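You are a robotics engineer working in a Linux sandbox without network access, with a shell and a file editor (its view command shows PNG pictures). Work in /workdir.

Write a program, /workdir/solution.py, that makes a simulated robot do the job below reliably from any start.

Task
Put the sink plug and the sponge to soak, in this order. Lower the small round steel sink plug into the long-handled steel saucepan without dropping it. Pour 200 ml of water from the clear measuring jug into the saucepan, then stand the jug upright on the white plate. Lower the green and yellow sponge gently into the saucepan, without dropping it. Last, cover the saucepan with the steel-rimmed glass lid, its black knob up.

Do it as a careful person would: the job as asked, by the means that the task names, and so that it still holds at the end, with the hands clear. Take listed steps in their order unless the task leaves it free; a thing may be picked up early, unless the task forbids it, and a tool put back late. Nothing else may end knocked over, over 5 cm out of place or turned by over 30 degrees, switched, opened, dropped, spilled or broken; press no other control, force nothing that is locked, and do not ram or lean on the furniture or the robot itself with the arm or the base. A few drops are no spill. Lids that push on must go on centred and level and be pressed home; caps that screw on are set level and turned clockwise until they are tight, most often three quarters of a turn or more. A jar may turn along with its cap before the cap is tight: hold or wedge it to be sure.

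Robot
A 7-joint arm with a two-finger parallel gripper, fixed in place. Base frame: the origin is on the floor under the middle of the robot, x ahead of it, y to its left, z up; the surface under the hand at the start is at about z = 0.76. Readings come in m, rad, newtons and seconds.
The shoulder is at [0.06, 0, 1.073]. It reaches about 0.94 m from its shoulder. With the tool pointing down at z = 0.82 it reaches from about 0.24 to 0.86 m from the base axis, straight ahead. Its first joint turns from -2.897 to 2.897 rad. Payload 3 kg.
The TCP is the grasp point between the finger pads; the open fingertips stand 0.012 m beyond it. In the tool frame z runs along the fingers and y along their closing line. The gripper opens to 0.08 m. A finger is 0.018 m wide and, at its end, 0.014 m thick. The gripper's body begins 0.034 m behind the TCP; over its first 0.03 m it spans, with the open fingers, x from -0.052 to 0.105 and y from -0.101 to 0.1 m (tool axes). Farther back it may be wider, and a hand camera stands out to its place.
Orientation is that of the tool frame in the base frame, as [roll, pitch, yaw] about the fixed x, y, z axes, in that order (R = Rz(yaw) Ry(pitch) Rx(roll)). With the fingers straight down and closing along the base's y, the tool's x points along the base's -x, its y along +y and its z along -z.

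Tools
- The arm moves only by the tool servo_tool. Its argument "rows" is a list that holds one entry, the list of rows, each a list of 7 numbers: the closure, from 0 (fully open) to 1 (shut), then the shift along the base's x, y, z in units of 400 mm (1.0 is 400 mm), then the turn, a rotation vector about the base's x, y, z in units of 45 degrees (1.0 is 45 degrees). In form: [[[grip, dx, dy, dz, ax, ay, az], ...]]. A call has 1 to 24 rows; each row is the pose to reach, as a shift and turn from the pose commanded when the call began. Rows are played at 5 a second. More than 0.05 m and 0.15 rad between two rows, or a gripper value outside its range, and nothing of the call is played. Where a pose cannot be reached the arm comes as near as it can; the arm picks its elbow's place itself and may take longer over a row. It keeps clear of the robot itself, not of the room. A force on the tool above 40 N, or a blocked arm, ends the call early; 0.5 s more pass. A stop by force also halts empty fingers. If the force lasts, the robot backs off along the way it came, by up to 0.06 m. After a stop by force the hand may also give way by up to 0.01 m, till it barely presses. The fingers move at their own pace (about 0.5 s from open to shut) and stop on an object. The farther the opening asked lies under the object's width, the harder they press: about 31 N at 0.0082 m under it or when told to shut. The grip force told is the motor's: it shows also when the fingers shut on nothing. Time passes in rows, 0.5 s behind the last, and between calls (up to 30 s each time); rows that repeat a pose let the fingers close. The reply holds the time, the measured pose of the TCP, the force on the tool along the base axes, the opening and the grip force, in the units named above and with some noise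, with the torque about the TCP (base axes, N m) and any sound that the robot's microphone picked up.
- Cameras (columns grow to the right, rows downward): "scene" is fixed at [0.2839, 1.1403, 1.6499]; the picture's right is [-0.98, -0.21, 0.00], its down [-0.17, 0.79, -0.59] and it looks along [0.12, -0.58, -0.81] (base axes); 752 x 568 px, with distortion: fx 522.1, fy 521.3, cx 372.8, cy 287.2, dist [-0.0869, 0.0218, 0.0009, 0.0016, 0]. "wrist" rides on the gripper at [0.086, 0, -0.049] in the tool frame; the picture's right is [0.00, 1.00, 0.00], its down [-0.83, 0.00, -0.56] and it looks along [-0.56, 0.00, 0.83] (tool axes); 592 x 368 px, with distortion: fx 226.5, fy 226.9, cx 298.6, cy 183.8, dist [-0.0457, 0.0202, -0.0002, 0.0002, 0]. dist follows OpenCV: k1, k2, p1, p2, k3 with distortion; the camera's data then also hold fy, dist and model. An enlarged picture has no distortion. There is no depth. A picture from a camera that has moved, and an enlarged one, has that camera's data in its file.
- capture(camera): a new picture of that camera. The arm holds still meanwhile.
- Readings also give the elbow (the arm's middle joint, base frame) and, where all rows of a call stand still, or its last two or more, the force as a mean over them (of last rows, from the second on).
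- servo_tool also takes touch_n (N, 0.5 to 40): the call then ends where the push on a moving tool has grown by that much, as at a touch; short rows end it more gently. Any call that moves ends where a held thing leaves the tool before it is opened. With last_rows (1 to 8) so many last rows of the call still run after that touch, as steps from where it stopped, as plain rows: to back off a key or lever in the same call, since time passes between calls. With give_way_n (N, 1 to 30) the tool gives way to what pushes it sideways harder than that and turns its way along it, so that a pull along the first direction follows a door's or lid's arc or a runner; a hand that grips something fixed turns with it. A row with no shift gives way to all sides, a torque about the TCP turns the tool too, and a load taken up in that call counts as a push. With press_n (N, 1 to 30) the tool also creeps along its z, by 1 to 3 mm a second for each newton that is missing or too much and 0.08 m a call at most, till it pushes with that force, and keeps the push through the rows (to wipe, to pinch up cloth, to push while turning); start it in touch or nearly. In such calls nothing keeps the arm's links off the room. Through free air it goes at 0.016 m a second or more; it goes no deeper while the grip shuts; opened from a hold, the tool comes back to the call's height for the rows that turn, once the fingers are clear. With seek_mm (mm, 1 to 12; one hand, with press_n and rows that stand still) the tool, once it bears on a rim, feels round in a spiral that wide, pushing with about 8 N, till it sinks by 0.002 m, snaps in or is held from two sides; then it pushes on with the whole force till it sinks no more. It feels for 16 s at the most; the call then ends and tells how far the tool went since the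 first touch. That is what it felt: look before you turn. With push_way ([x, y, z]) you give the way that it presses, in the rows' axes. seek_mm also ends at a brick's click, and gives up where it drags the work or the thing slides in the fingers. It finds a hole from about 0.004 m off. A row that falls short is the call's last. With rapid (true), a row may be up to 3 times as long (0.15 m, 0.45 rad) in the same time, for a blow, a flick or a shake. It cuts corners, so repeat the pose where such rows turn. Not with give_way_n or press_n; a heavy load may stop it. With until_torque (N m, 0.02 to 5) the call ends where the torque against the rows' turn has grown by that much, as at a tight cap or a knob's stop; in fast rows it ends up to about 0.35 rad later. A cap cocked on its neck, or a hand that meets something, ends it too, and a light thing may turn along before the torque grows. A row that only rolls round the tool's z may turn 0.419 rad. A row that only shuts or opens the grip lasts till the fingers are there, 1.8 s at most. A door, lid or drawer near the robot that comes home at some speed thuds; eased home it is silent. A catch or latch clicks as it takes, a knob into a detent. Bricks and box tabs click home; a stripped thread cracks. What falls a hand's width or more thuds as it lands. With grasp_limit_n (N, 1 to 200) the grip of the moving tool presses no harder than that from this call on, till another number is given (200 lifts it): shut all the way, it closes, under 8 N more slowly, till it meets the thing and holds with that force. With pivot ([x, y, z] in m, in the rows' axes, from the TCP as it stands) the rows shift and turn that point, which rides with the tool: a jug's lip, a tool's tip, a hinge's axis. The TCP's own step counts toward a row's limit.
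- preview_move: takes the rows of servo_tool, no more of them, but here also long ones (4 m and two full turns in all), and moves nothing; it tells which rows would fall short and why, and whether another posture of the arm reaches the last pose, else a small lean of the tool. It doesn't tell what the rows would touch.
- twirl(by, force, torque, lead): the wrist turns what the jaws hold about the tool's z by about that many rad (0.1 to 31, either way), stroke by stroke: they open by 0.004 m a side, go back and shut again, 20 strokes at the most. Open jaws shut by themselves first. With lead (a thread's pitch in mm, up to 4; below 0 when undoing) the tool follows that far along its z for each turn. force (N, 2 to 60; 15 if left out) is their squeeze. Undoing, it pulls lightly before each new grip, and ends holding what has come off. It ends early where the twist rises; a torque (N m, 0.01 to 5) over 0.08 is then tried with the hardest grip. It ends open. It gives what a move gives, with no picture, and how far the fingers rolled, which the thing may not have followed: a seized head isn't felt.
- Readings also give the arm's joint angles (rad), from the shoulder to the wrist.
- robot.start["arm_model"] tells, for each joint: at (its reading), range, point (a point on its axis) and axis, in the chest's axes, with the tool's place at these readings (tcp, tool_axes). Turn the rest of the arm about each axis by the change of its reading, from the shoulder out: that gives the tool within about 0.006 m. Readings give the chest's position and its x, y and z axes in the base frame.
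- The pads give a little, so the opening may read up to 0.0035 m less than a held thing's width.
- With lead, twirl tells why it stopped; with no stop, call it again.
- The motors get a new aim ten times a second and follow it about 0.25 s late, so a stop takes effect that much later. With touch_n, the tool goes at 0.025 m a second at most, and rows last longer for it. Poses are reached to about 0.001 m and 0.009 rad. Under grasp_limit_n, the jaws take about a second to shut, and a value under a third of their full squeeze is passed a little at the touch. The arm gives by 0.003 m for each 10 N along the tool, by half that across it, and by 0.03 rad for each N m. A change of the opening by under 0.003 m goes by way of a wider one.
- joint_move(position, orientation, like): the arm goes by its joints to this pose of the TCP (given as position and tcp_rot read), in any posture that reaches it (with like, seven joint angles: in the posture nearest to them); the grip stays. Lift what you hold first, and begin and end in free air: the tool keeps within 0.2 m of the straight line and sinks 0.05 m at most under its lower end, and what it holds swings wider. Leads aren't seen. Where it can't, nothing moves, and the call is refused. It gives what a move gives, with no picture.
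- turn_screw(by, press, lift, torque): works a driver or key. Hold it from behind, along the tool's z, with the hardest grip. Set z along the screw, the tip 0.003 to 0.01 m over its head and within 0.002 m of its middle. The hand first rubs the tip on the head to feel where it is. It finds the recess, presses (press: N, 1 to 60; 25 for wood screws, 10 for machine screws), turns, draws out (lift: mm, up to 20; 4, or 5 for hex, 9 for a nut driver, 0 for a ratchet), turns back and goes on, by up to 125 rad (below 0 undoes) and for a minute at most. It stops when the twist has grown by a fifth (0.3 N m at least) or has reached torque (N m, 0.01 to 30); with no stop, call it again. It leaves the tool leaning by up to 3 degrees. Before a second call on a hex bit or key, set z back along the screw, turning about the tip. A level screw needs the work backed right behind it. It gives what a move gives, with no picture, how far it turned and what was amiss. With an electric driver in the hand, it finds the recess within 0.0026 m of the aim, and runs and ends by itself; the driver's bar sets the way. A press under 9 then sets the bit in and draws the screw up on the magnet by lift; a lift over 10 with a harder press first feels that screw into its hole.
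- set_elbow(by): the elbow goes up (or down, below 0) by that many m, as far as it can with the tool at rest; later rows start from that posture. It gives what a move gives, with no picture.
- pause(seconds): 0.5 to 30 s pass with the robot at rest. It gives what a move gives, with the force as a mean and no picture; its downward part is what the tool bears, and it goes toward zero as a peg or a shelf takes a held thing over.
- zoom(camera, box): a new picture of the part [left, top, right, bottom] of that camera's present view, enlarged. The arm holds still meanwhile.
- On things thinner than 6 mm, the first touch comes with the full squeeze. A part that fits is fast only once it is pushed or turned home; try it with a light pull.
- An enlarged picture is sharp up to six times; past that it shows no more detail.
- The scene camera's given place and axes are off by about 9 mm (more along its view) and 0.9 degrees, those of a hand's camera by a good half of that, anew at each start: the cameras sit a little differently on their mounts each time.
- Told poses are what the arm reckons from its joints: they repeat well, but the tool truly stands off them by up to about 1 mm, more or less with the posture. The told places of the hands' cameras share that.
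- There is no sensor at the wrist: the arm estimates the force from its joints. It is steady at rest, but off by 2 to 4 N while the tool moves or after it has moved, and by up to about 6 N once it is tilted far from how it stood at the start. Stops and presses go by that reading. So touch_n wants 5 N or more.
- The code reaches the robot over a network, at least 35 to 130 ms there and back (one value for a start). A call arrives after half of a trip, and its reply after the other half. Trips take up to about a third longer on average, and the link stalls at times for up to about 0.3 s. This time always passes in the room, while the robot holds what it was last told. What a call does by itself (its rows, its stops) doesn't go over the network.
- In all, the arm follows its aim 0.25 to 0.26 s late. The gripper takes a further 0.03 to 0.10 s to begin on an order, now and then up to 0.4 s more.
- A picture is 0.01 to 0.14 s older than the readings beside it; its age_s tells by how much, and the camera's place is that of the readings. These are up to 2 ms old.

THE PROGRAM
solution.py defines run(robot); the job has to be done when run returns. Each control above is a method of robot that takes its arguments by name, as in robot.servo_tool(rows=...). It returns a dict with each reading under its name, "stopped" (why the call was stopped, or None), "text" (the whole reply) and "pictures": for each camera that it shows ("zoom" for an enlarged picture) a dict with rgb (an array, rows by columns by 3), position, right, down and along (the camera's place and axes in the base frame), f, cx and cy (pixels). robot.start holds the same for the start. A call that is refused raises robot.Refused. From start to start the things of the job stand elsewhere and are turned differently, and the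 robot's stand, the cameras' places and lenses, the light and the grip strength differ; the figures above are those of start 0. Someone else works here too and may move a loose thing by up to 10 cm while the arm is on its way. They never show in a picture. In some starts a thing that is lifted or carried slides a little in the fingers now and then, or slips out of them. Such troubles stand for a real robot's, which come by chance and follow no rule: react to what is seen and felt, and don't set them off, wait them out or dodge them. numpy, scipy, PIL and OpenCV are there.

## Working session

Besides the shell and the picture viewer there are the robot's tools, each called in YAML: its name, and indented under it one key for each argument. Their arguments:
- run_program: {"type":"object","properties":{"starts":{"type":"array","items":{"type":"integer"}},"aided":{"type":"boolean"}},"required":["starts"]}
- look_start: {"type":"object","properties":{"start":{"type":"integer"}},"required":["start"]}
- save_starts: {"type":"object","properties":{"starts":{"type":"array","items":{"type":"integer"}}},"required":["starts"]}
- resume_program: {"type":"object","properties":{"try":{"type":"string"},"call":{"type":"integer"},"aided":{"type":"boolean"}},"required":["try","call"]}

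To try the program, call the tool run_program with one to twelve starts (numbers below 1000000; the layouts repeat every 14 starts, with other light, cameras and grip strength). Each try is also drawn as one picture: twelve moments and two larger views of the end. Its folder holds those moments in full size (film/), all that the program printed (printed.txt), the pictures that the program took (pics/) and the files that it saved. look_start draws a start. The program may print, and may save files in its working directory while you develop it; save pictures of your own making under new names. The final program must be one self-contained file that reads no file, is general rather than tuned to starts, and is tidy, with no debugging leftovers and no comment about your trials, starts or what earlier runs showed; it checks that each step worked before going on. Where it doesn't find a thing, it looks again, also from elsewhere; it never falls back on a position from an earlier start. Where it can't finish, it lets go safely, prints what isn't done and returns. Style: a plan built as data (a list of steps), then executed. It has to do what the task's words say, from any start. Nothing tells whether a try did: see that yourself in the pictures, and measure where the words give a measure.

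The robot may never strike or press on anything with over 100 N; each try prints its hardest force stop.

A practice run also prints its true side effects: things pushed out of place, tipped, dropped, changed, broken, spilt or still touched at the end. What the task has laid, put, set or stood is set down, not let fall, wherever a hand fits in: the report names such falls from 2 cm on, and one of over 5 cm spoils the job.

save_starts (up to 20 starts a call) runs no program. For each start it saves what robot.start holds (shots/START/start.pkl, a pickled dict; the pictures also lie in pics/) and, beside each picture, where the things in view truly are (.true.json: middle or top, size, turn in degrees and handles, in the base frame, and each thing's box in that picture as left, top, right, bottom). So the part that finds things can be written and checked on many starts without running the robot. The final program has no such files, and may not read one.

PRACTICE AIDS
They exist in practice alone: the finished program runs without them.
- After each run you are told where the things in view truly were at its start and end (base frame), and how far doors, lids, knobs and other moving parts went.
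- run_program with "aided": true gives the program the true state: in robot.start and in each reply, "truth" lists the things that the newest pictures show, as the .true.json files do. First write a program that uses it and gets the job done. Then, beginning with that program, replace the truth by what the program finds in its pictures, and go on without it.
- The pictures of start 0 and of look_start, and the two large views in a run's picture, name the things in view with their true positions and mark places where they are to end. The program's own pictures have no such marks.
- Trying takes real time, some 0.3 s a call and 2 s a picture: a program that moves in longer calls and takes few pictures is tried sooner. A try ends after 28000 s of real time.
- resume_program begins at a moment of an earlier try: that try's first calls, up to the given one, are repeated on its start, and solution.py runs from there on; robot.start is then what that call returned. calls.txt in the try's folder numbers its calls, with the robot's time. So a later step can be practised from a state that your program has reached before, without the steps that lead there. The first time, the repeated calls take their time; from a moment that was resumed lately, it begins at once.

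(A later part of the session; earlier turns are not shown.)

View /workdir/view/m1.png

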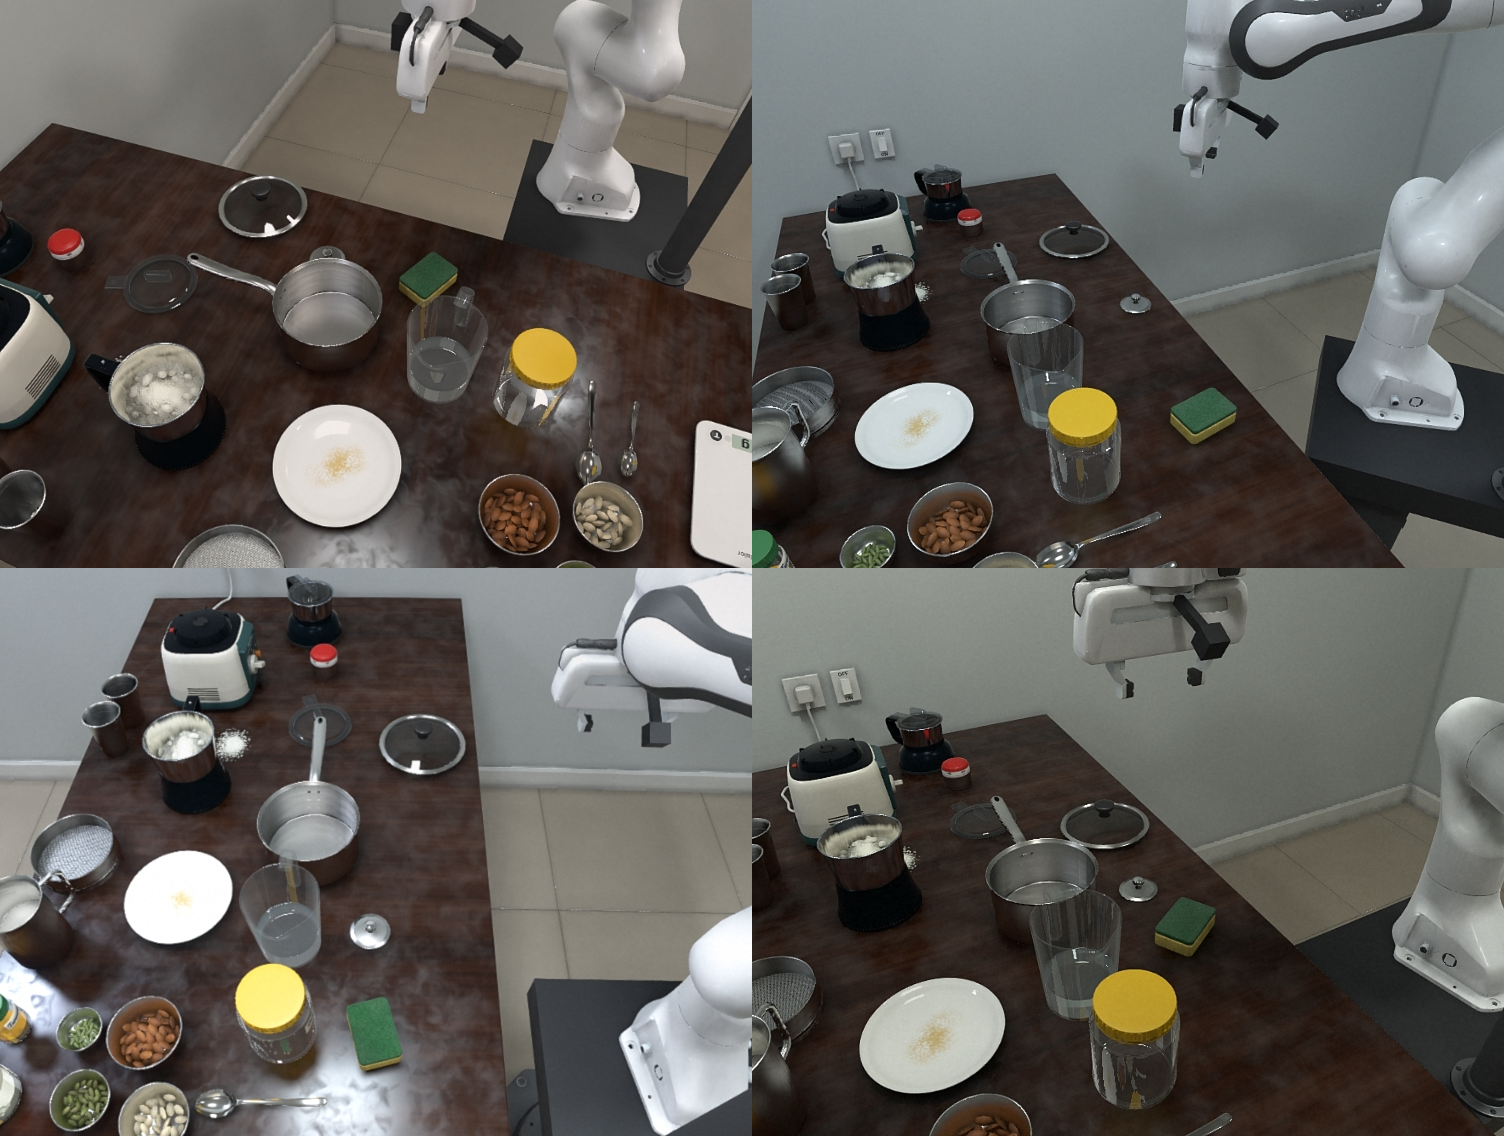

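View /workdir/view/m2.png

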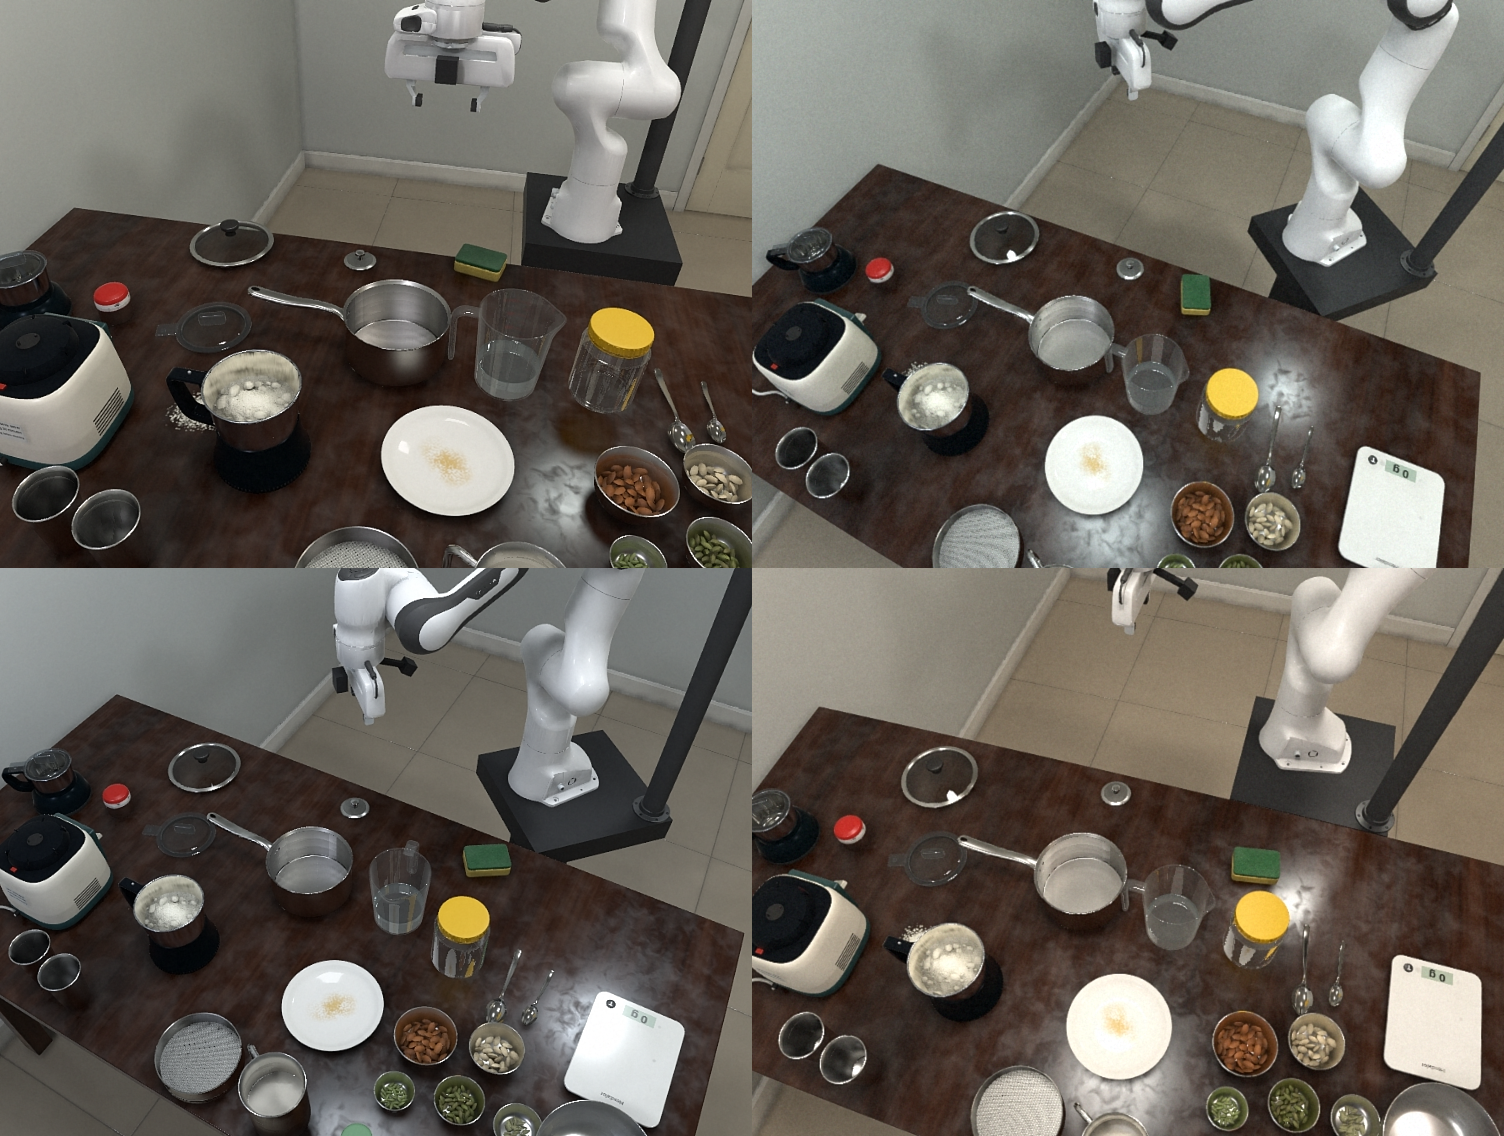

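View /workdir/view/m3.png

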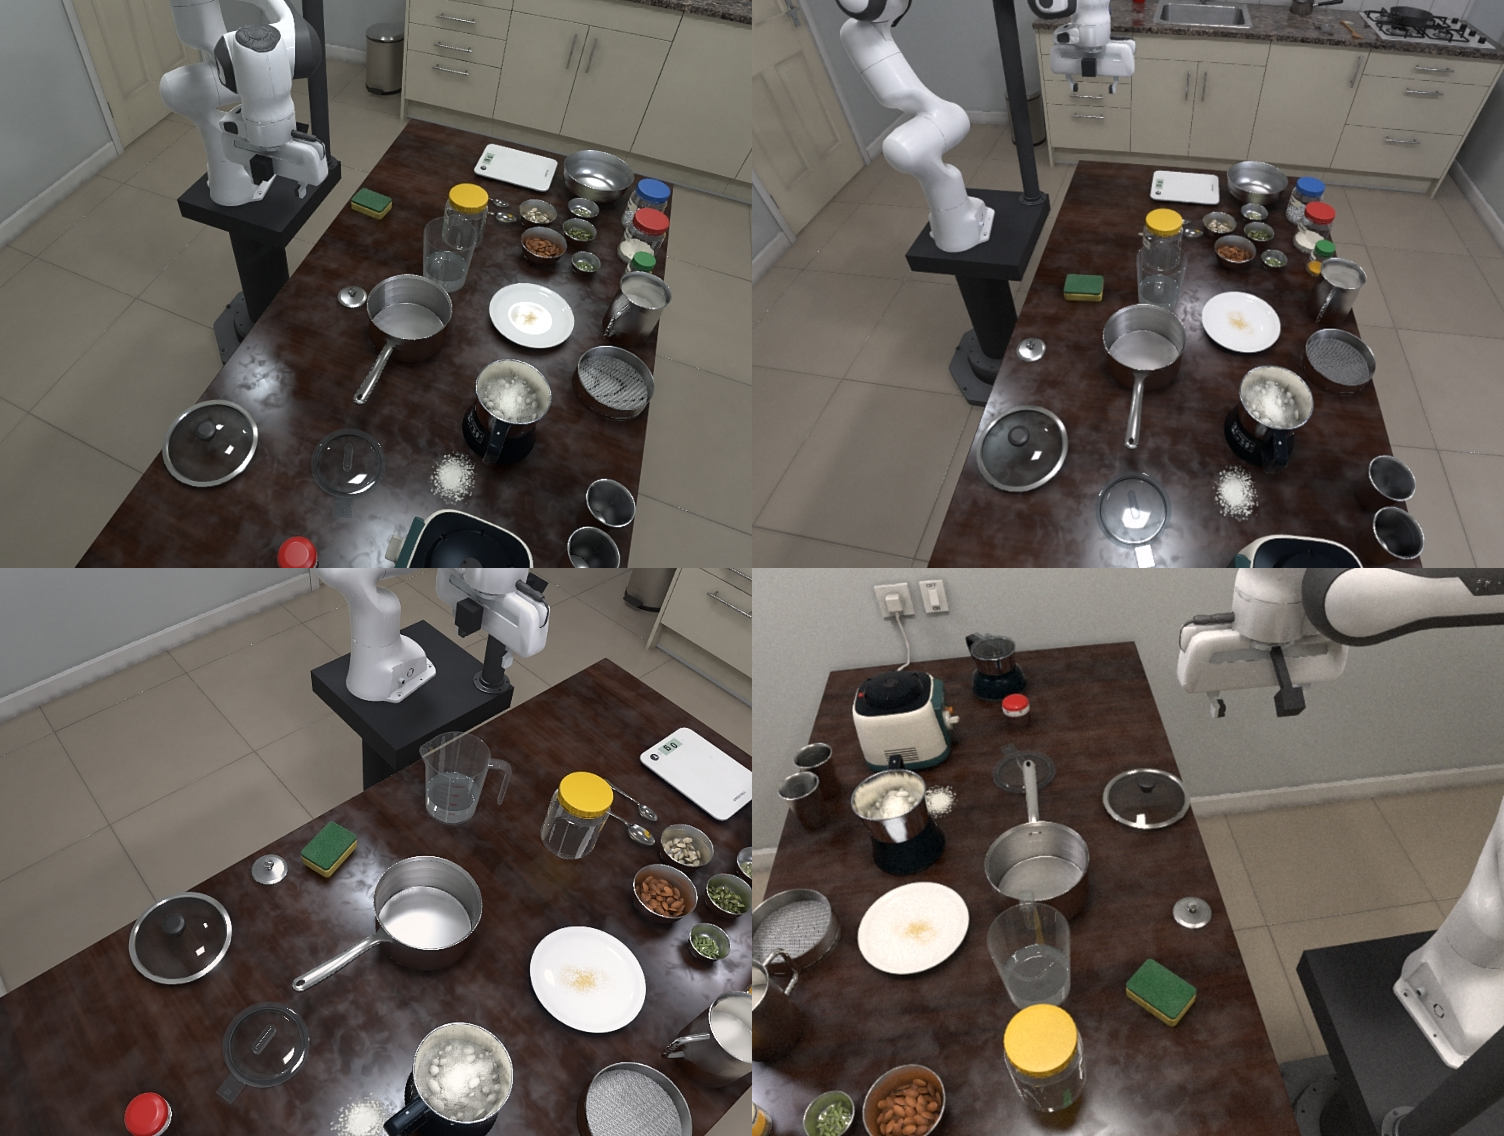

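```bash
mkdir -p /workdir/dev; cd /workdir; cat > dev/base.py <<'EOF'
import pickle, time
import numpy as np
from scipy.spatial.transform import Rotation as Rot

def rot(v): return Rot.from_rotvec(v).as_matrix()
def rvec(R): return Rot.from_matrix(R).as_rotvec()
def unit(v):
    v=np.asarray(v,float); return v/np.linalg.norm(v)
def down(yaw):
    """tool x along heading yaw"""
    x=np.array([np.cos(yaw),np.sin(yaw),0]); z=np.array([0,0,-1.])
    return np.column_stack([x,np.cross(z,x),z])
CAM=np.array([0.086,0,-0.049]); ALONG=np.array([-0.5627,0,0.8267])
class Arm:
    def __init__(s,robot):
        s.r=robot; s.last=robot.start; s.grip=0.0 if robot.start['grip_width']>0.078 else 1.0; s.sync(); s.shots=[]
    def meas(s):
        return np.array(s.last['position']),Rot.from_euler('xyz',s.last['tcp_rot']).as_matrix()
    def sync(s):
        s.p,s.R=s.meas()
    def show(s,tag):
        l=s.last; print(tag,'t',l['t'],'p',l['position'],'rot',l['tcp_rot'],'F',l['contact_force'],'T',l['ft_torque'],'w',l['grip_width'],l['finger_force'],'stop',l['stopped'])
    def path(s,poses,**kw):
        for i in range(0,len(poses),24):
            part=poses[i:i+24]
            rows=[[s.grip,*((p-s.p)/0.4),*(rvec(R@s.R.T)/(np.pi/4))] for p,R in part]
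            s.last=s.r.servo_tool(rows=[[[float(v) for v in r] for r in rows]],**kw)
            if s.last['stopped']:
                s.sync(); return False
            s.p,s.R=part[-1]
        return True
    def go(s,p=None,R=None,step=0.04,turn=0.12,**kw):
        p=s.p if p is None else np.array(p,float); R=s.R if R is None else R
        w=rvec(R@s.R.T); n=int(max(1,np.ceil(np.linalg.norm(p-s.p)/step),np.ceil(np.linalg.norm(w)/turn)))
        return s.path([(s.p+(p-s.p)*k/n,rot(w*k/n)@s.R) for k in range(1,n+1)],**kw)
    def jaws(s,g,n=3,**kw):
        s.grip=g; s.path([(s.p,s.R)]*n,**kw)
    def jm(s,p,R,like=None):
        kw={} if like is None else dict(like=[float(v) for v in like])
        s.last=s.r.joint_move(position=[float(v) for v in p],orientation=[float(v) for v in Rot.from_matrix(R).as_euler('xyz')],**kw); s.sync()
        if not s.last['stopped']: s.p,s.R=np.array(p,float),R
    def cap(s,cam,tag=''):
        r=s.r.capture(camera=cam); pic=r['pictures'][cam]; s.keep(r,pic,cam,tag); return pic
    def zoom(s,cam,box,tag=''):
        r=s.r.zoom(camera=cam,box=[int(v) for v in box]); pic=r['pictures']['zoom']; s.keep(r,pic,cam,tag); return pic
    def keep(s,r,pic,cam,tag):
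        s.reply=r
        d=dict(pic); d.update(cam=cam,tag=tag,tcp=r.get('position'),rot=r.get('tcp_rot'),truth=r.get('truth'),width=r.get('grip_width')); s.shots.append(d)
    def save(s):
        pickle.dump(s.shots,open('shots.pkl','wb'))
def proj(pic,P):
    d=np.asarray(P,float)-pic['position']; z=d@pic['along']
    return np.array([pic['cx']+pic['f']*(d@pic['right'])/z,pic['cy']+pic['f']*(d@pic['down'])/z]),z
def box(pic,P,r):
    (u,v),z=proj(pic,P); h=pic['f']*r/z; H,W=pic['rgb'].shape[:2]
    return [max(0,u-h),max(0,v-h),min(W,u+h),min(H,v+h)]
def truth(reply):
    t=reply['truth']
    if isinstance(t,dict): t=t.get('things',t)
    return {x['name']:x for x in t}
def view_pose(target,head,elev,dist):
    """camera looks along heading head, elev below the horizon"""
    R0=down(head+np.pi); side=np.array([-np.sin(head),np.cos(head),0])
    R=rot(side*(elev-np.arcsin(0.8267)))@R0
    cam=np.array(target)-dist*(R@ALONG)
    return cam-R@CAM,R
EOF
cat > dev/e1.py <<'EOF'
def run(robot):
    a=Arm(robot)
    print(robot.start['truth'])
    T=truth(robot.start)
    sc=robot.start['pictures']['scene']
    try:
        for n,r in (('measuring jug',0.12),('plug',0.05),('saucepan',0.2),('saucepan lid',0.11)):
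            t0=time.time()
            z=a.zoom('scene',box(sc,T[n]['centre'],r),n)
            print(time.time()-t0,{k:(v if k!='rgb' else v.shape) for k,v in z.items()})
        print(a.reply['text'])
        J=np.array(T['measuring jug']['centre'])
        for head,el,d in ((0,55,0.33),(0,30,0.30),(0,15,0.28)):
            p,R=view_pose(J+[0,0,0.02],np.radians(head),np.radians(el),d)
            print(p)
            if p[2]<0.84: p[2]=0.84
            t0=time.time()
            a.go(p,R); print(time.time()-t0,a.last['text'],list(a.last['pictures']))
            w=a.cap('wrist'); a.zoom('wrist',box(w,J,0.12),'jug')
        a.go(a.p+[0,0,0.2])
        p,R=view_pose(J,0,np.radians(88),0.28); a.go(p,R); a.show('top')
        w=a.cap('wrist'); a.zoom('wrist',box(w,J,0.14),'jug')
        P=np.array(T['saucepan']['centre'])+[0,0.083,0]
        p,R=view_pose(P,0,np.radians(88),0.30); a.go(p,R); a.show('top')
        w=a.cap('wrist'); a.zoom('wrist',box(w,P,0.14),'pan')
        p,R=view_pose(P,0,np.radians(30),0.30); a.go(p,R); a.show('side')
        w=a.cap('wrist'); a.zoom('wrist',box(w,P,0.12),'pan')
        a.zoom('scene',box(sc,a.p+[0,0,0.05],0.15),'hand')
        P=np.array(T['plug']['centre'])
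        a.go(a.p+[0,0,0.05])
        p,R=view_pose(P,-np.pi/2,np.radians(35),0.21); a.go(p+[0,0,0.1],R); a.go(p,R); a.show('side')
        w=a.cap('wrist'); a.zoom('wrist',box(w,P,0.045),'plug')
        a.zoom('wrist',box(w,T['saucepan lid']['centre'],0.12),'lid')
        a.go(a.p+[0,0,0.15],down(0+np.pi/2))
        a.zoom('scene',box(sc,a.p+[0,0,0.05],0.15),'hand')
    finally:
        a.save()
EOF
cat dev/base.py dev/e1.py > solution.py
```

```text
(no output)
```

run_program:
  starts: [8]
  aided: true

```text
start 8: the program ran to its end; ended at 21 s after 32 calls; force stops 0; side effects: none; picture: runs/002_start8/film.png
truly, at the start (base frame, m): plug middle [0.348, -0.471, 0.773], turned 23.0 degrees; saucepan middle [0.6, -0.433, 0.809], turned -90.0 degrees; measuring jug middle [0.62, -0.175, 0.832], turned -90.0 degrees; side plate middle [0.811, -0.235, 0.77], turned 92.0 degrees; sponge middle [0.314, -0.225, 0.776]; saucepan lid middle [0.352, -0.754, 0.789], turned 4.0 degrees; storage jar lid middle [0.615, -0.005, 0.894], turned -78.0 degrees
truly, at the end (base frame, m): plug middle [0.348, -0.471, 0.773], turned 23.0 degrees; saucepan middle [0.6, -0.433, 0.809], turned -90.0 degrees; measuring jug middle [0.62, -0.175, 0.832], turned -90.0 degrees; side plate middle [0.811, -0.235, 0.77], turned 92.0 degrees; sponge middle [0.314, -0.225, 0.776]; saucepan lid middle [0.352, -0.754, 0.789], turned 4.0 degrees
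0.135 , -0.7835]), 'along': array([-0.7647, -0.1702, -0.6215]), 'f': 1424.7, 'cx': 434.2, 'cy': 218.6, 'age_s': 0.028, 'rgb': (567, 752, 3)}
0.825812816619873 {'position': array([ 1.34  , -0.2281,  1.477 ]), 'right': array([-0.2173,  0.9761,  0.    ]), 'down': array([ 0.6066,  0.135 , -0.7835]), 'along': array([-0.7647, -0.1702, -0.6215]), 'f': 3225.2, 'cx': 1145.3, 'cy': 621.7, 'age_s': 0.031, 'rgb': (567, 752, 3)}
5.31 times; it has an f, cx and cy of its own
[ 0.51734436 -0.175       1.0744668 ]
0.852726936340332 t: 1.8
position: [0.5175, -0.1743, 1.0744]
tcp_rot: [-3.141, 0.009, 3.14]
contact_force: [-0.1, -0.4, -0.2]
ft_torque: [-0.05, -0.1, -0.15]
grip_width: 0.08
finger_force: 0.0
joint angles: [0.225, -0.211, -0.564, 2.264, -0.126, 1.052, -0.265]
elbow: [0.0719, -0.0431, 1.397]
joints allow a turn about the tool's z of: [2.269, -4.014]
chest position: [0.0, 0.0001, 1.0732]
chest axes: [[1.0, 0.0, 0.0001], [0.0, 1.0, 0.0], [-0.0001, 0.0, 1.0]] []
[ 0.45892616 -0.175       0.99523999]
0.7152924537658691 t: 3.3
position: [0.4592, -0.1747, 0.996]
tcp_rot: [-3.136, 0.45, -3.141]
contact_force: [2.0, 0.5, -0.2]
ft_torque: [-0.03, 0.19, -0.09]
grip_width: 0.08
finger_force: 0.1
joint angles: [0.155, -0.431, -0.674, 2.815, -0.178, 0.276, -0.363]
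elbow: [-0.005, -0.062, 1.3872]
joints allow a turn about the tool's z of: [3.142, -4.014]
chest position: [0.0001, 0.0002, 1.0732]
chest axes: [[1.0, 0.0, -0.0001], [0.0, 1.0, -0.0001], [0.0001, 0.0001, 1.0]] []
[ 0.44666076 -0.175       0.94349459]
0.6879076957702637 t: 4.5
position: [0.4471, -0.1743, 0.9434]
tcp_rot: [3.14, 0.71, -3.14]
contact_force: [0.5, 1.9, -0.2]
ft_torque: [-0.08, 0.05, -0.06]
grip_width: 0.08
finger_force: 0.1
joint angles: [0.691, -0.435, -1.312, 2.972, -0.094, -0.283, -0.623]
elbow: [0.0232, -0.134, 1.368]
joints allow a turn about the tool's z of: [4.014, -4.014]
chest position: [0.0001, 0.0001, 1.0732]
chest axes: [[1.0, 0.0, 0.0], [0.0, 1.0, 0.0001], [0.0, -0.0001, 1.0]] []
top t 9.1 p [0.6569, -0.1744, 1.0246] rot [3.142, -0.564, -3.138] F [-0.5, -1.8, -1.0] T [-0.06, 0.05, -0.12] w 0.08 0.1 stop None
top t 10.8 p [0.6367, -0.3499, 1.0217] rot [3.138, -0.562, -3.136] F [-0.3, -1.4, -0.3] T [-0.04, -0.09, -0.04] w 0.08 0.2 stop None
side t 13.4 p [0.4383, -0.3499, 0.9524] rot [-3.14, 0.454, -3.138] F [1.2, 1.5, 0.4] T [-0.18, 0.07, -0.03] w 0.08 0.0 stop None
side t 19.0 p [0.3483, -0.3962, 0.878] rot [3.14, 0.364, 1.569] F [1.2, -1.5, 1.6] T [0.11, 0.07, -0.19] w 0.08 0.0 stop None
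```

```bash
cd /workdir; ls runs/002_start8 runs/002_start8/pics; head -c 1500 runs/002_start8/calls.txt; cat > dev/mont.py <<'EOF'
import sys,cv2,numpy as np
def mont(files,out,cols=2,W=752):
    ims=[cv2.imread(f) if isinstance(f,str) else f for f in files]
    ims=[cv2.resize(i,(W,int(i.shape[0]*W/i.shape[1])),interpolation=cv2.INTER_AREA if i.shape[1]>W else cv2.INTER_CUBIC) for i in ims]
    rows=[]
    for k in range(0,len(ims),cols):
        r=ims[k:k+cols]; H=max(i.shape[0] for i in r)
        r=[np.pad(i,((0,H-i.shape[0]),(0,0),(0,0))) for i in r]+[np.zeros((H,W,3),np.uint8)]*(cols-len(r))
        rows.append(np.hstack(r))
    cv2.imwrite(out,np.vstack(rows))
if __name__=='__main__':
    mont(sys.argv[4:],sys.argv[1],int(sys.argv[2]),int(sys.argv[3]))
EOF
python3 dev/mont.py view/a.png 2 752 $(ls runs/002_start8/pics/*zoom*.png | head -4); python3 dev/mont.py view/b.png 2 752 $(ls runs/002_start8/pics/*zoom*.png | tail -n +5 | head -6); python3 dev/mont.py view/c.png 2 752 $(ls runs/002_start8/pics/*zoom*.png | tail -n +11)
```

```text
runs/002_start8:
calls.txt
film
film.png
pics
printed.txt
shots.pkl
solution.py

runs/002_start8/pics:
000_scene.json
000_scene.png
000_wrist.json
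000_wrist.png
001_zoom.json
001_zoom.png
002_zoom.json
002_zoom.png
003_zoom.json
003_zoom.png
004_zoom.json
004_zoom.png
006_wrist.json
006_wrist.png
007_zoom.json
007_zoom.png
009_wrist.json
009_wrist.png
010_zoom.json
010_zoom.png
012_wrist.json
012_wrist.png
013_zoom.json
013_zoom.png
017_wrist.json
017_wrist.png
018_zoom.json
018_zoom.png
020_wrist.json
020_wrist.png
021_zoom.json
021_zoom.png
024_wrist.json
024_wrist.png
025_zoom.json
025_zoom.png
026_zoom.json
026_zoom.png
031_wrist.json
031_wrist.png
032_zoom.json
032_zoom.png
033_zoom.json
033_zoom.png
035_zoom.json
035_zoom.png
1 0.1 s zoom
2 0.1 s zoom
3 0.2 s zoom
4 0.3 s zoom
5 1.8 s servo_tool
6 1.9 s capture
7 1.9 s zoom
8 3.3 s servo_tool
9 3.3 s capture
10 3.4 s zoom
11 4.5 s servo_tool
12 4.6 s capture
13 4.7 s zoom
14 6.2 s servo_tool
15 9.1 s servo_tool
16 9.2 s capture
17 9.2 s zoom
18 10.8 s servo_tool
19 10.8 s capture
20 10.9 s zoom
21 13.4 s servo_tool
22 13.4 s capture
23 13.5 s zoom
24 13.6 s zoom
25 14.5 s servo_tool
26 17.9 s servo_tool
27 19.0 s servo_tool
28 19.1 s capture
29 19.1 s zoom
30 19.2 s zoom
31 20.6 s servo_tool
32 20.6 s zoom
```

View /workdir/view/a.png

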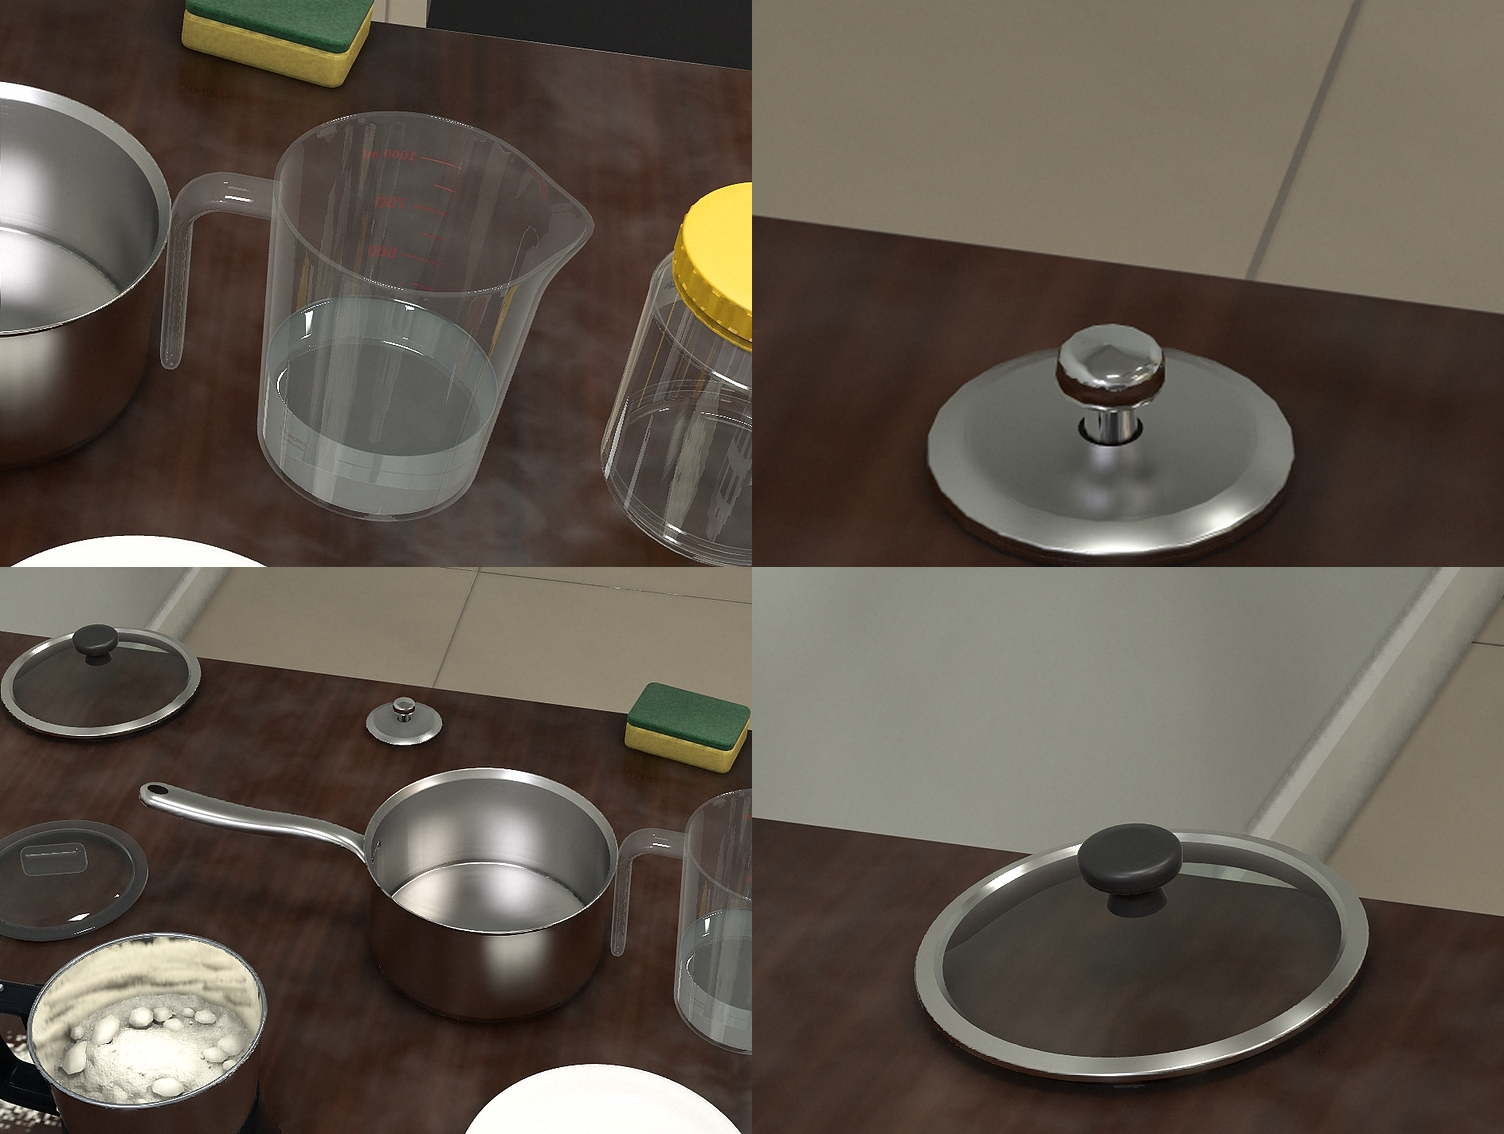

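View /workdir/view/b.png

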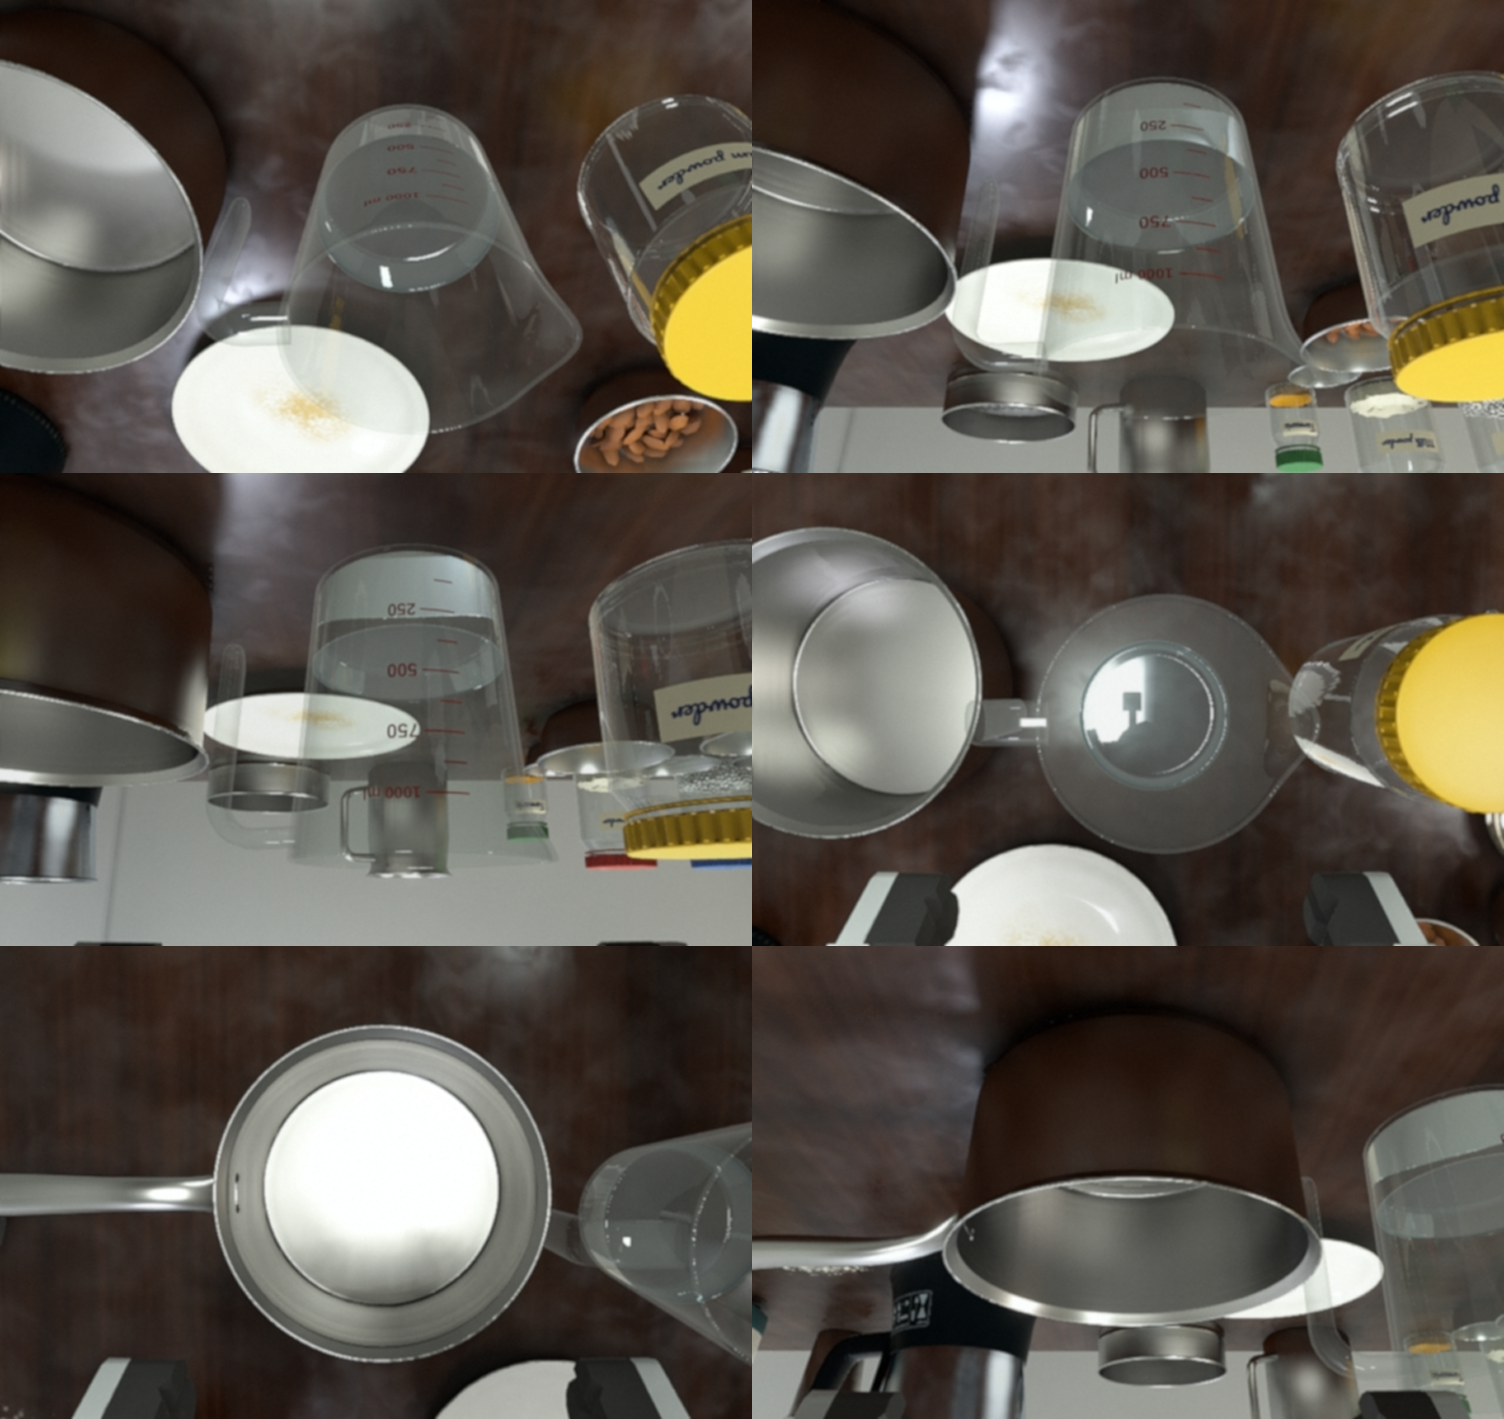

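View /workdir/view/c.png

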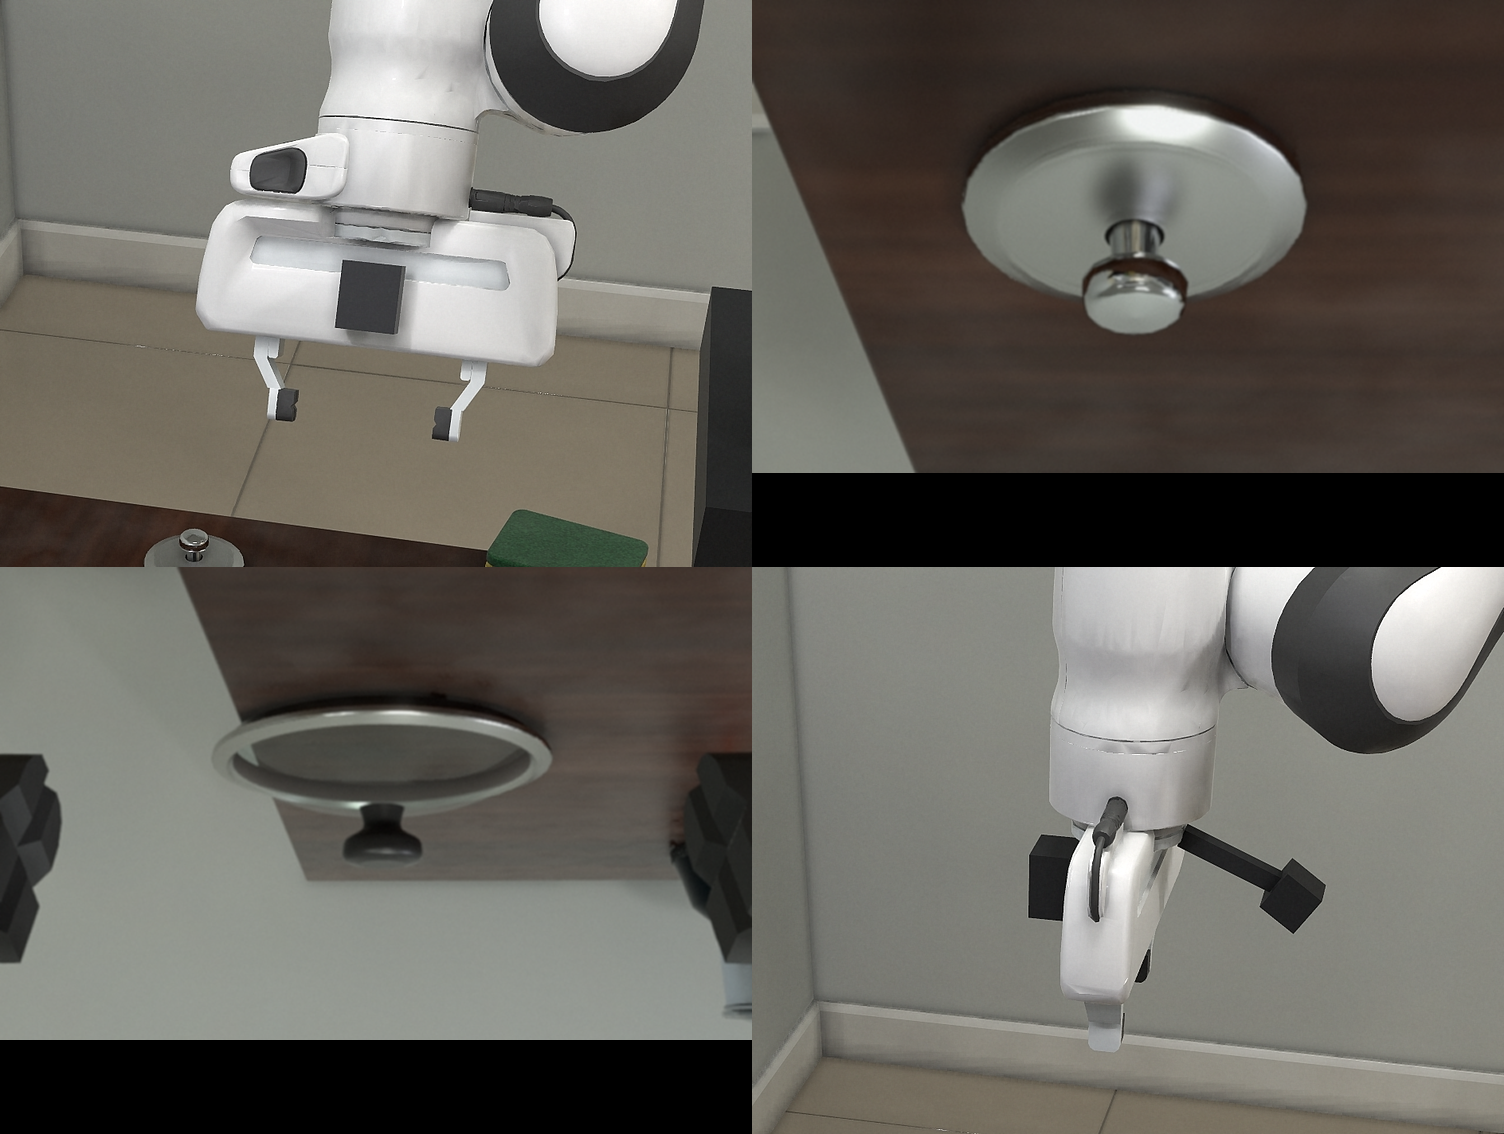

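```bash
cd /workdir; cat > dev/geo.py <<'EOF'
import pickle,sys,cv2,numpy as np
from scipy.optimize import least_squares
from scipy.ndimage import map_coordinates, gaussian_filter1d
sys.path.insert(0,'dev')
from base import rot,rvec,unit
from mont import mont
def project(pic,P,corr=np.zeros(6)):
    A=np.column_stack([pic['right'],pic['down'],pic['along']])
    d=((np.asarray(P,float)-pic['position'])@A-corr[:3])@rot(corr[3:])
    x=d[...,0]/d[...,2]; y=d[...,1]/d[...,2]
    if 'dist' in pic:
        k1,k2,p1,p2,k3=pic['dist']; r2=x*x+y*y; s=1+k1*r2+k2*r2*r2
        x,y=x*s+2*p1*x*y+p2*(r2+2*x*x),y*s+p1*(r2+2*y*y)+2*p2*x*y
    return np.stack([pic['cx']+pic['f']*x,pic['cy']+pic.get('fy',pic['f'])*y],-1)
def ray(pic,uv,corr=np.zeros(6)):
    A=np.column_stack([pic['right'],pic['down'],pic['along']])
    d=np.array([(uv[0]-pic['cx'])/pic['f'],(uv[1]-pic['cy'])/pic['f'],1])
    return pic['position']+A@corr[:3],unit(A@rot(corr[3:])@d)
def circ(x,y,r,z,n=120,a0=0,a1=2*np.pi):
    a=np.linspace(a0,a1,n); return np.column_stack([x+r*np.cos(a),y+r*np.sin(a),np.full(n,z)])
def edges(pic,uv,w,mode,inner=None):
    g=pic.setdefault('g',cv2.GaussianBlur(pic['rgb'].astype(np.float32).mean(2),(0,0),0.7))
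    t=np.gradient(uv,axis=0); t/=np.linalg.norm(t,axis=1)[:,None]; n=np.column_stack([t[:,1],-t[:,0]])
    if ((uv-uv.mean(0))*n).sum()<0: n=-n
    s=np.arange(-w,w+.01,0.25)
    P=uv[:,None]+s[None,:,None]*n[:,None]
    I=np.mean([map_coordinates(g,[P[...,1]+k*t[:,1:2],P[...,0]+k*t[:,0:1]],order=1,mode='nearest') for k in(-2,-1,0,1,2)],0)
    if mode=='ridge': D=-gaussian_filter1d(I,4,axis=1,order=2,mode='nearest')*16
    else:
        D=-gaussian_filter1d(I,2,axis=1,order=1,mode='nearest')*4
        if mode=='abs': D=abs(D)
        if mode=='neg': D=-D
    k=D.argmax(1); q=P[np.arange(len(k)),k]; st=D.max(1)
    H,W=g.shape; ok=(uv[:,0]>w)&(uv[:,0]<W-w)&(uv[:,1]>w)&(uv[:,1]<H-w)&(k>1)&(k<len(s)-2)
    return q,n,st*ok
def draw(pic,curves,corr,scale=2,gain=1.0):
    im=cv2.resize(np.clip(pic['rgb'][...,::-1]*gain,0,255).astype(np.uint8),None,fx=scale,fy=scale,interpolation=cv2.INTER_CUBIC)
    for c in curves:
        for u,v in project(pic,c,corr):
            if abs(u)<5000 and abs(v)<5000: cv2.circle(im,(int(((u+.5)*scale-.5)*16),int(((v+.5)*scale-.5)*16)),16,(0,255,0),-1,cv2.LINE_AA,4)
    return im
EOF
cat > dev/g1.py <<'EOF'
from geo import *
S=pickle.load(open('runs/002_start8/shots.pkl','rb'))
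for i,s in enumerate(S): print(i,s['cam'],s['tag'],s['rgb'].shape,s['f'],s['cx'],s['cy'])
# x: wrist corr 6, scene corr 6, pan r z, plate x y r z, plug x y r z, lid x y r z
x=np.r_[np.zeros(12),0.089,0.85,0.811,-0.235,0.095,0.78,0.348,-0.471,0.034,0.768,0.352,-0.754,0.09,0.772]
x0=x.copy()
def curves(x): return dict(pan=circ(0.6,-0.35,x[12],x[13]),plate=circ(*x[14:18]),plug=circ(*x[18:22]),lid=circ(*x[22:26]))
use={0:['pan','plate'],1:['plug'],2:['pan','plate','plug','lid'],3:['lid'],5:['pan','plate'],7:['pan','plate'],11:['pan','plate'],13:['pan','plate'],15:['pan'],18:['plug'],4:['pan','plate'],6:['plate'],10:['pan','plate'],12:['pan','plate']}
def corr(x,s): return x[:6] if s['cam']=='wrist' else x[6:12]
sig=np.r_[[.005]*3,[.01]*3,[.01]*3,[.016]*3,.002,.01,.0004,.0004,.002,.002,.0004,.0004,.001,.005,.0004,.0004,.001,.005]
# hand-picked start values
pts=[(1,[0.348,-0.471,0.787],(360,352)),(3,[0.352,-0.754,0.818],(378,283)),(2,[0.6,-0.35,0.85],(490,848)),(13,[0.6,-0.35,0.85],(382/1.27,247/1.27)),(18,[0.348,-0.471,0.787],(383/1.27,308/1.27)),(15,[0.6,-0.35,0.85],(380/1.27,320/1.27))]
x=least_squares(lambda x:np.r_[np.concatenate([(project(S[i],P,corr(x,S[i]))-uv)/3 for i,P,uv in pts]),(x-x0)/sig],x,x_scale=sig).x
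for w in (12,8,6,4,3,3):
    obs=[]
    for i,names in use.items():
        for nm in names:
            q,n,st=edges(S[i],project(S[i],curves(x)[nm],corr(x,S[i])),w,'pos'); obs.append((i,nm,q,n,st>6))
    def res(x,split=False):
        C=curves(x); r=[((project(S[i],C[nm],corr(x,S[i]))-q)*n).sum(1)[ok] for i,nm,q,n,ok in obs]
        return r if split else np.r_[np.concatenate(r),(x-x0)/sig*2]
    x=least_squares(res,x,x_scale=sig,loss='soft_l1',f_scale=0.7).x
np.set_printoptions(precision=4,suppress=True,linewidth=150)
print(x[:6],x[6:12],x[12:],sep='\n')
for o,r in zip(obs,res(x,True)): print(o[0],o[1],len(r),np.round(np.median(r),2),np.round(np.median(abs(r)),2))
np.save('dev/x1.npy',x)
mont([draw(S[i],curves(x).values(),corr(x,S[i])) for i in (2,13,15,18)],'view/a.png')
EOF
python3 dev/g1.py
```

```text
0 scene measuring jug (567, 752, 3) 2192.3 -111.5 106.8
1 scene plug (567, 752, 3) 6868.6 504.2 751.0
2 scene saucepan (567, 752, 3) 1424.7 434.2 218.6
3 scene saucepan lid (567, 752, 3) 3225.2 1145.3 621.7
4 wrist  (368, 592, 3) 226.5 298.6 183.8
5 wrist jug (373, 592, 3) 533.8 298.6 203.9
6 wrist  (368, 592, 3) 226.5 298.6 183.8
7 wrist jug (373, 592, 3) 477.9 296.1 215.1
8 wrist  (368, 592, 3) 226.5 298.6 183.8
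9 wrist jug (373, 592, 3) 436.9 298.2 216.7
10 wrist  (368, 592, 3) 226.5 298.6 183.8
11 wrist jug (373, 592, 3) 366.1 297.8 186.9
12 wrist  (368, 592, 3) 226.5 298.6 183.8
13 wrist pan (373, 592, 3) 392.8 298.9 187.9
14 wrist  (368, 592, 3) 226.5 298.6 183.8
15 wrist pan (373, 592, 3) 461.7 298.2 189.2
16 scene hand (567, 752, 3) 1867.7 233.5 644.8
17 wrist  (368, 592, 3) 226.5 298.6 183.8
18 wrist plug (373, 592, 3) 878.8 300.2 185.7
19 wrist lid (373, 592, 3) 660.9 291.8 -85.1
20 scene hand (567, 752, 3) 1894.1 283.4 865.5
[-0.0001 -0.0026 -0.0069  0.0061 -0.0044  0.0021]
[ 0.2384 -0.2179  0.6673 -0.2926 -0.4222  0.0892]
[ 0.0894  0.8524  0.811  -0.2349  0.0951  0.7792  0.3477 -0.471   0.0339  0.7631  0.352  -0.754   0.0816  0.7092]
0 pan 1 0.13 0.13
0 plate 0 nan nan
1 plug 2 -0.09 0.47
2 pan 4 -0.05 0.12
2 plate 0 nan nan
2 plug 21 -0.07 1.53
2 lid 24 0.05 1.26
3 lid 11 0.37 1.15
5 pan 61 0.25 0.25
5 plate 82 0.0 0.25
7 pan 55 0.01 0.24
7 plate 119 -0.0 0.25
11 pan 78 -0.0 0.25
11 plate 42 -0.0 0.25
13 pan 120 0.23 0.23
13 plate 22 0.26 0.26
15 pan 97 0.01 0.23
18 plug 95 -0.01 0.27
4 pan 106 -0.25 0.25
4 plate 120 -0.25 0.25
6 plate 120 -0.0 0.25
10 pan 118 -0.25 0.25
10 plate 93 -0.01 0.25
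12 pan 119 -0.26 0.26
12 plate 59 -0.26 0.26
numpy/_core/fromnumeric.py:3860: RuntimeWarning: Mean of empty slice.
  return _methods._mean(a, axis=axis, dtype=dtype,
numpy/_core/_methods.py:144: RuntimeWarning: invalid value encountered in scalar divide
  ret = ret.dtype.type(ret / rcount)
```

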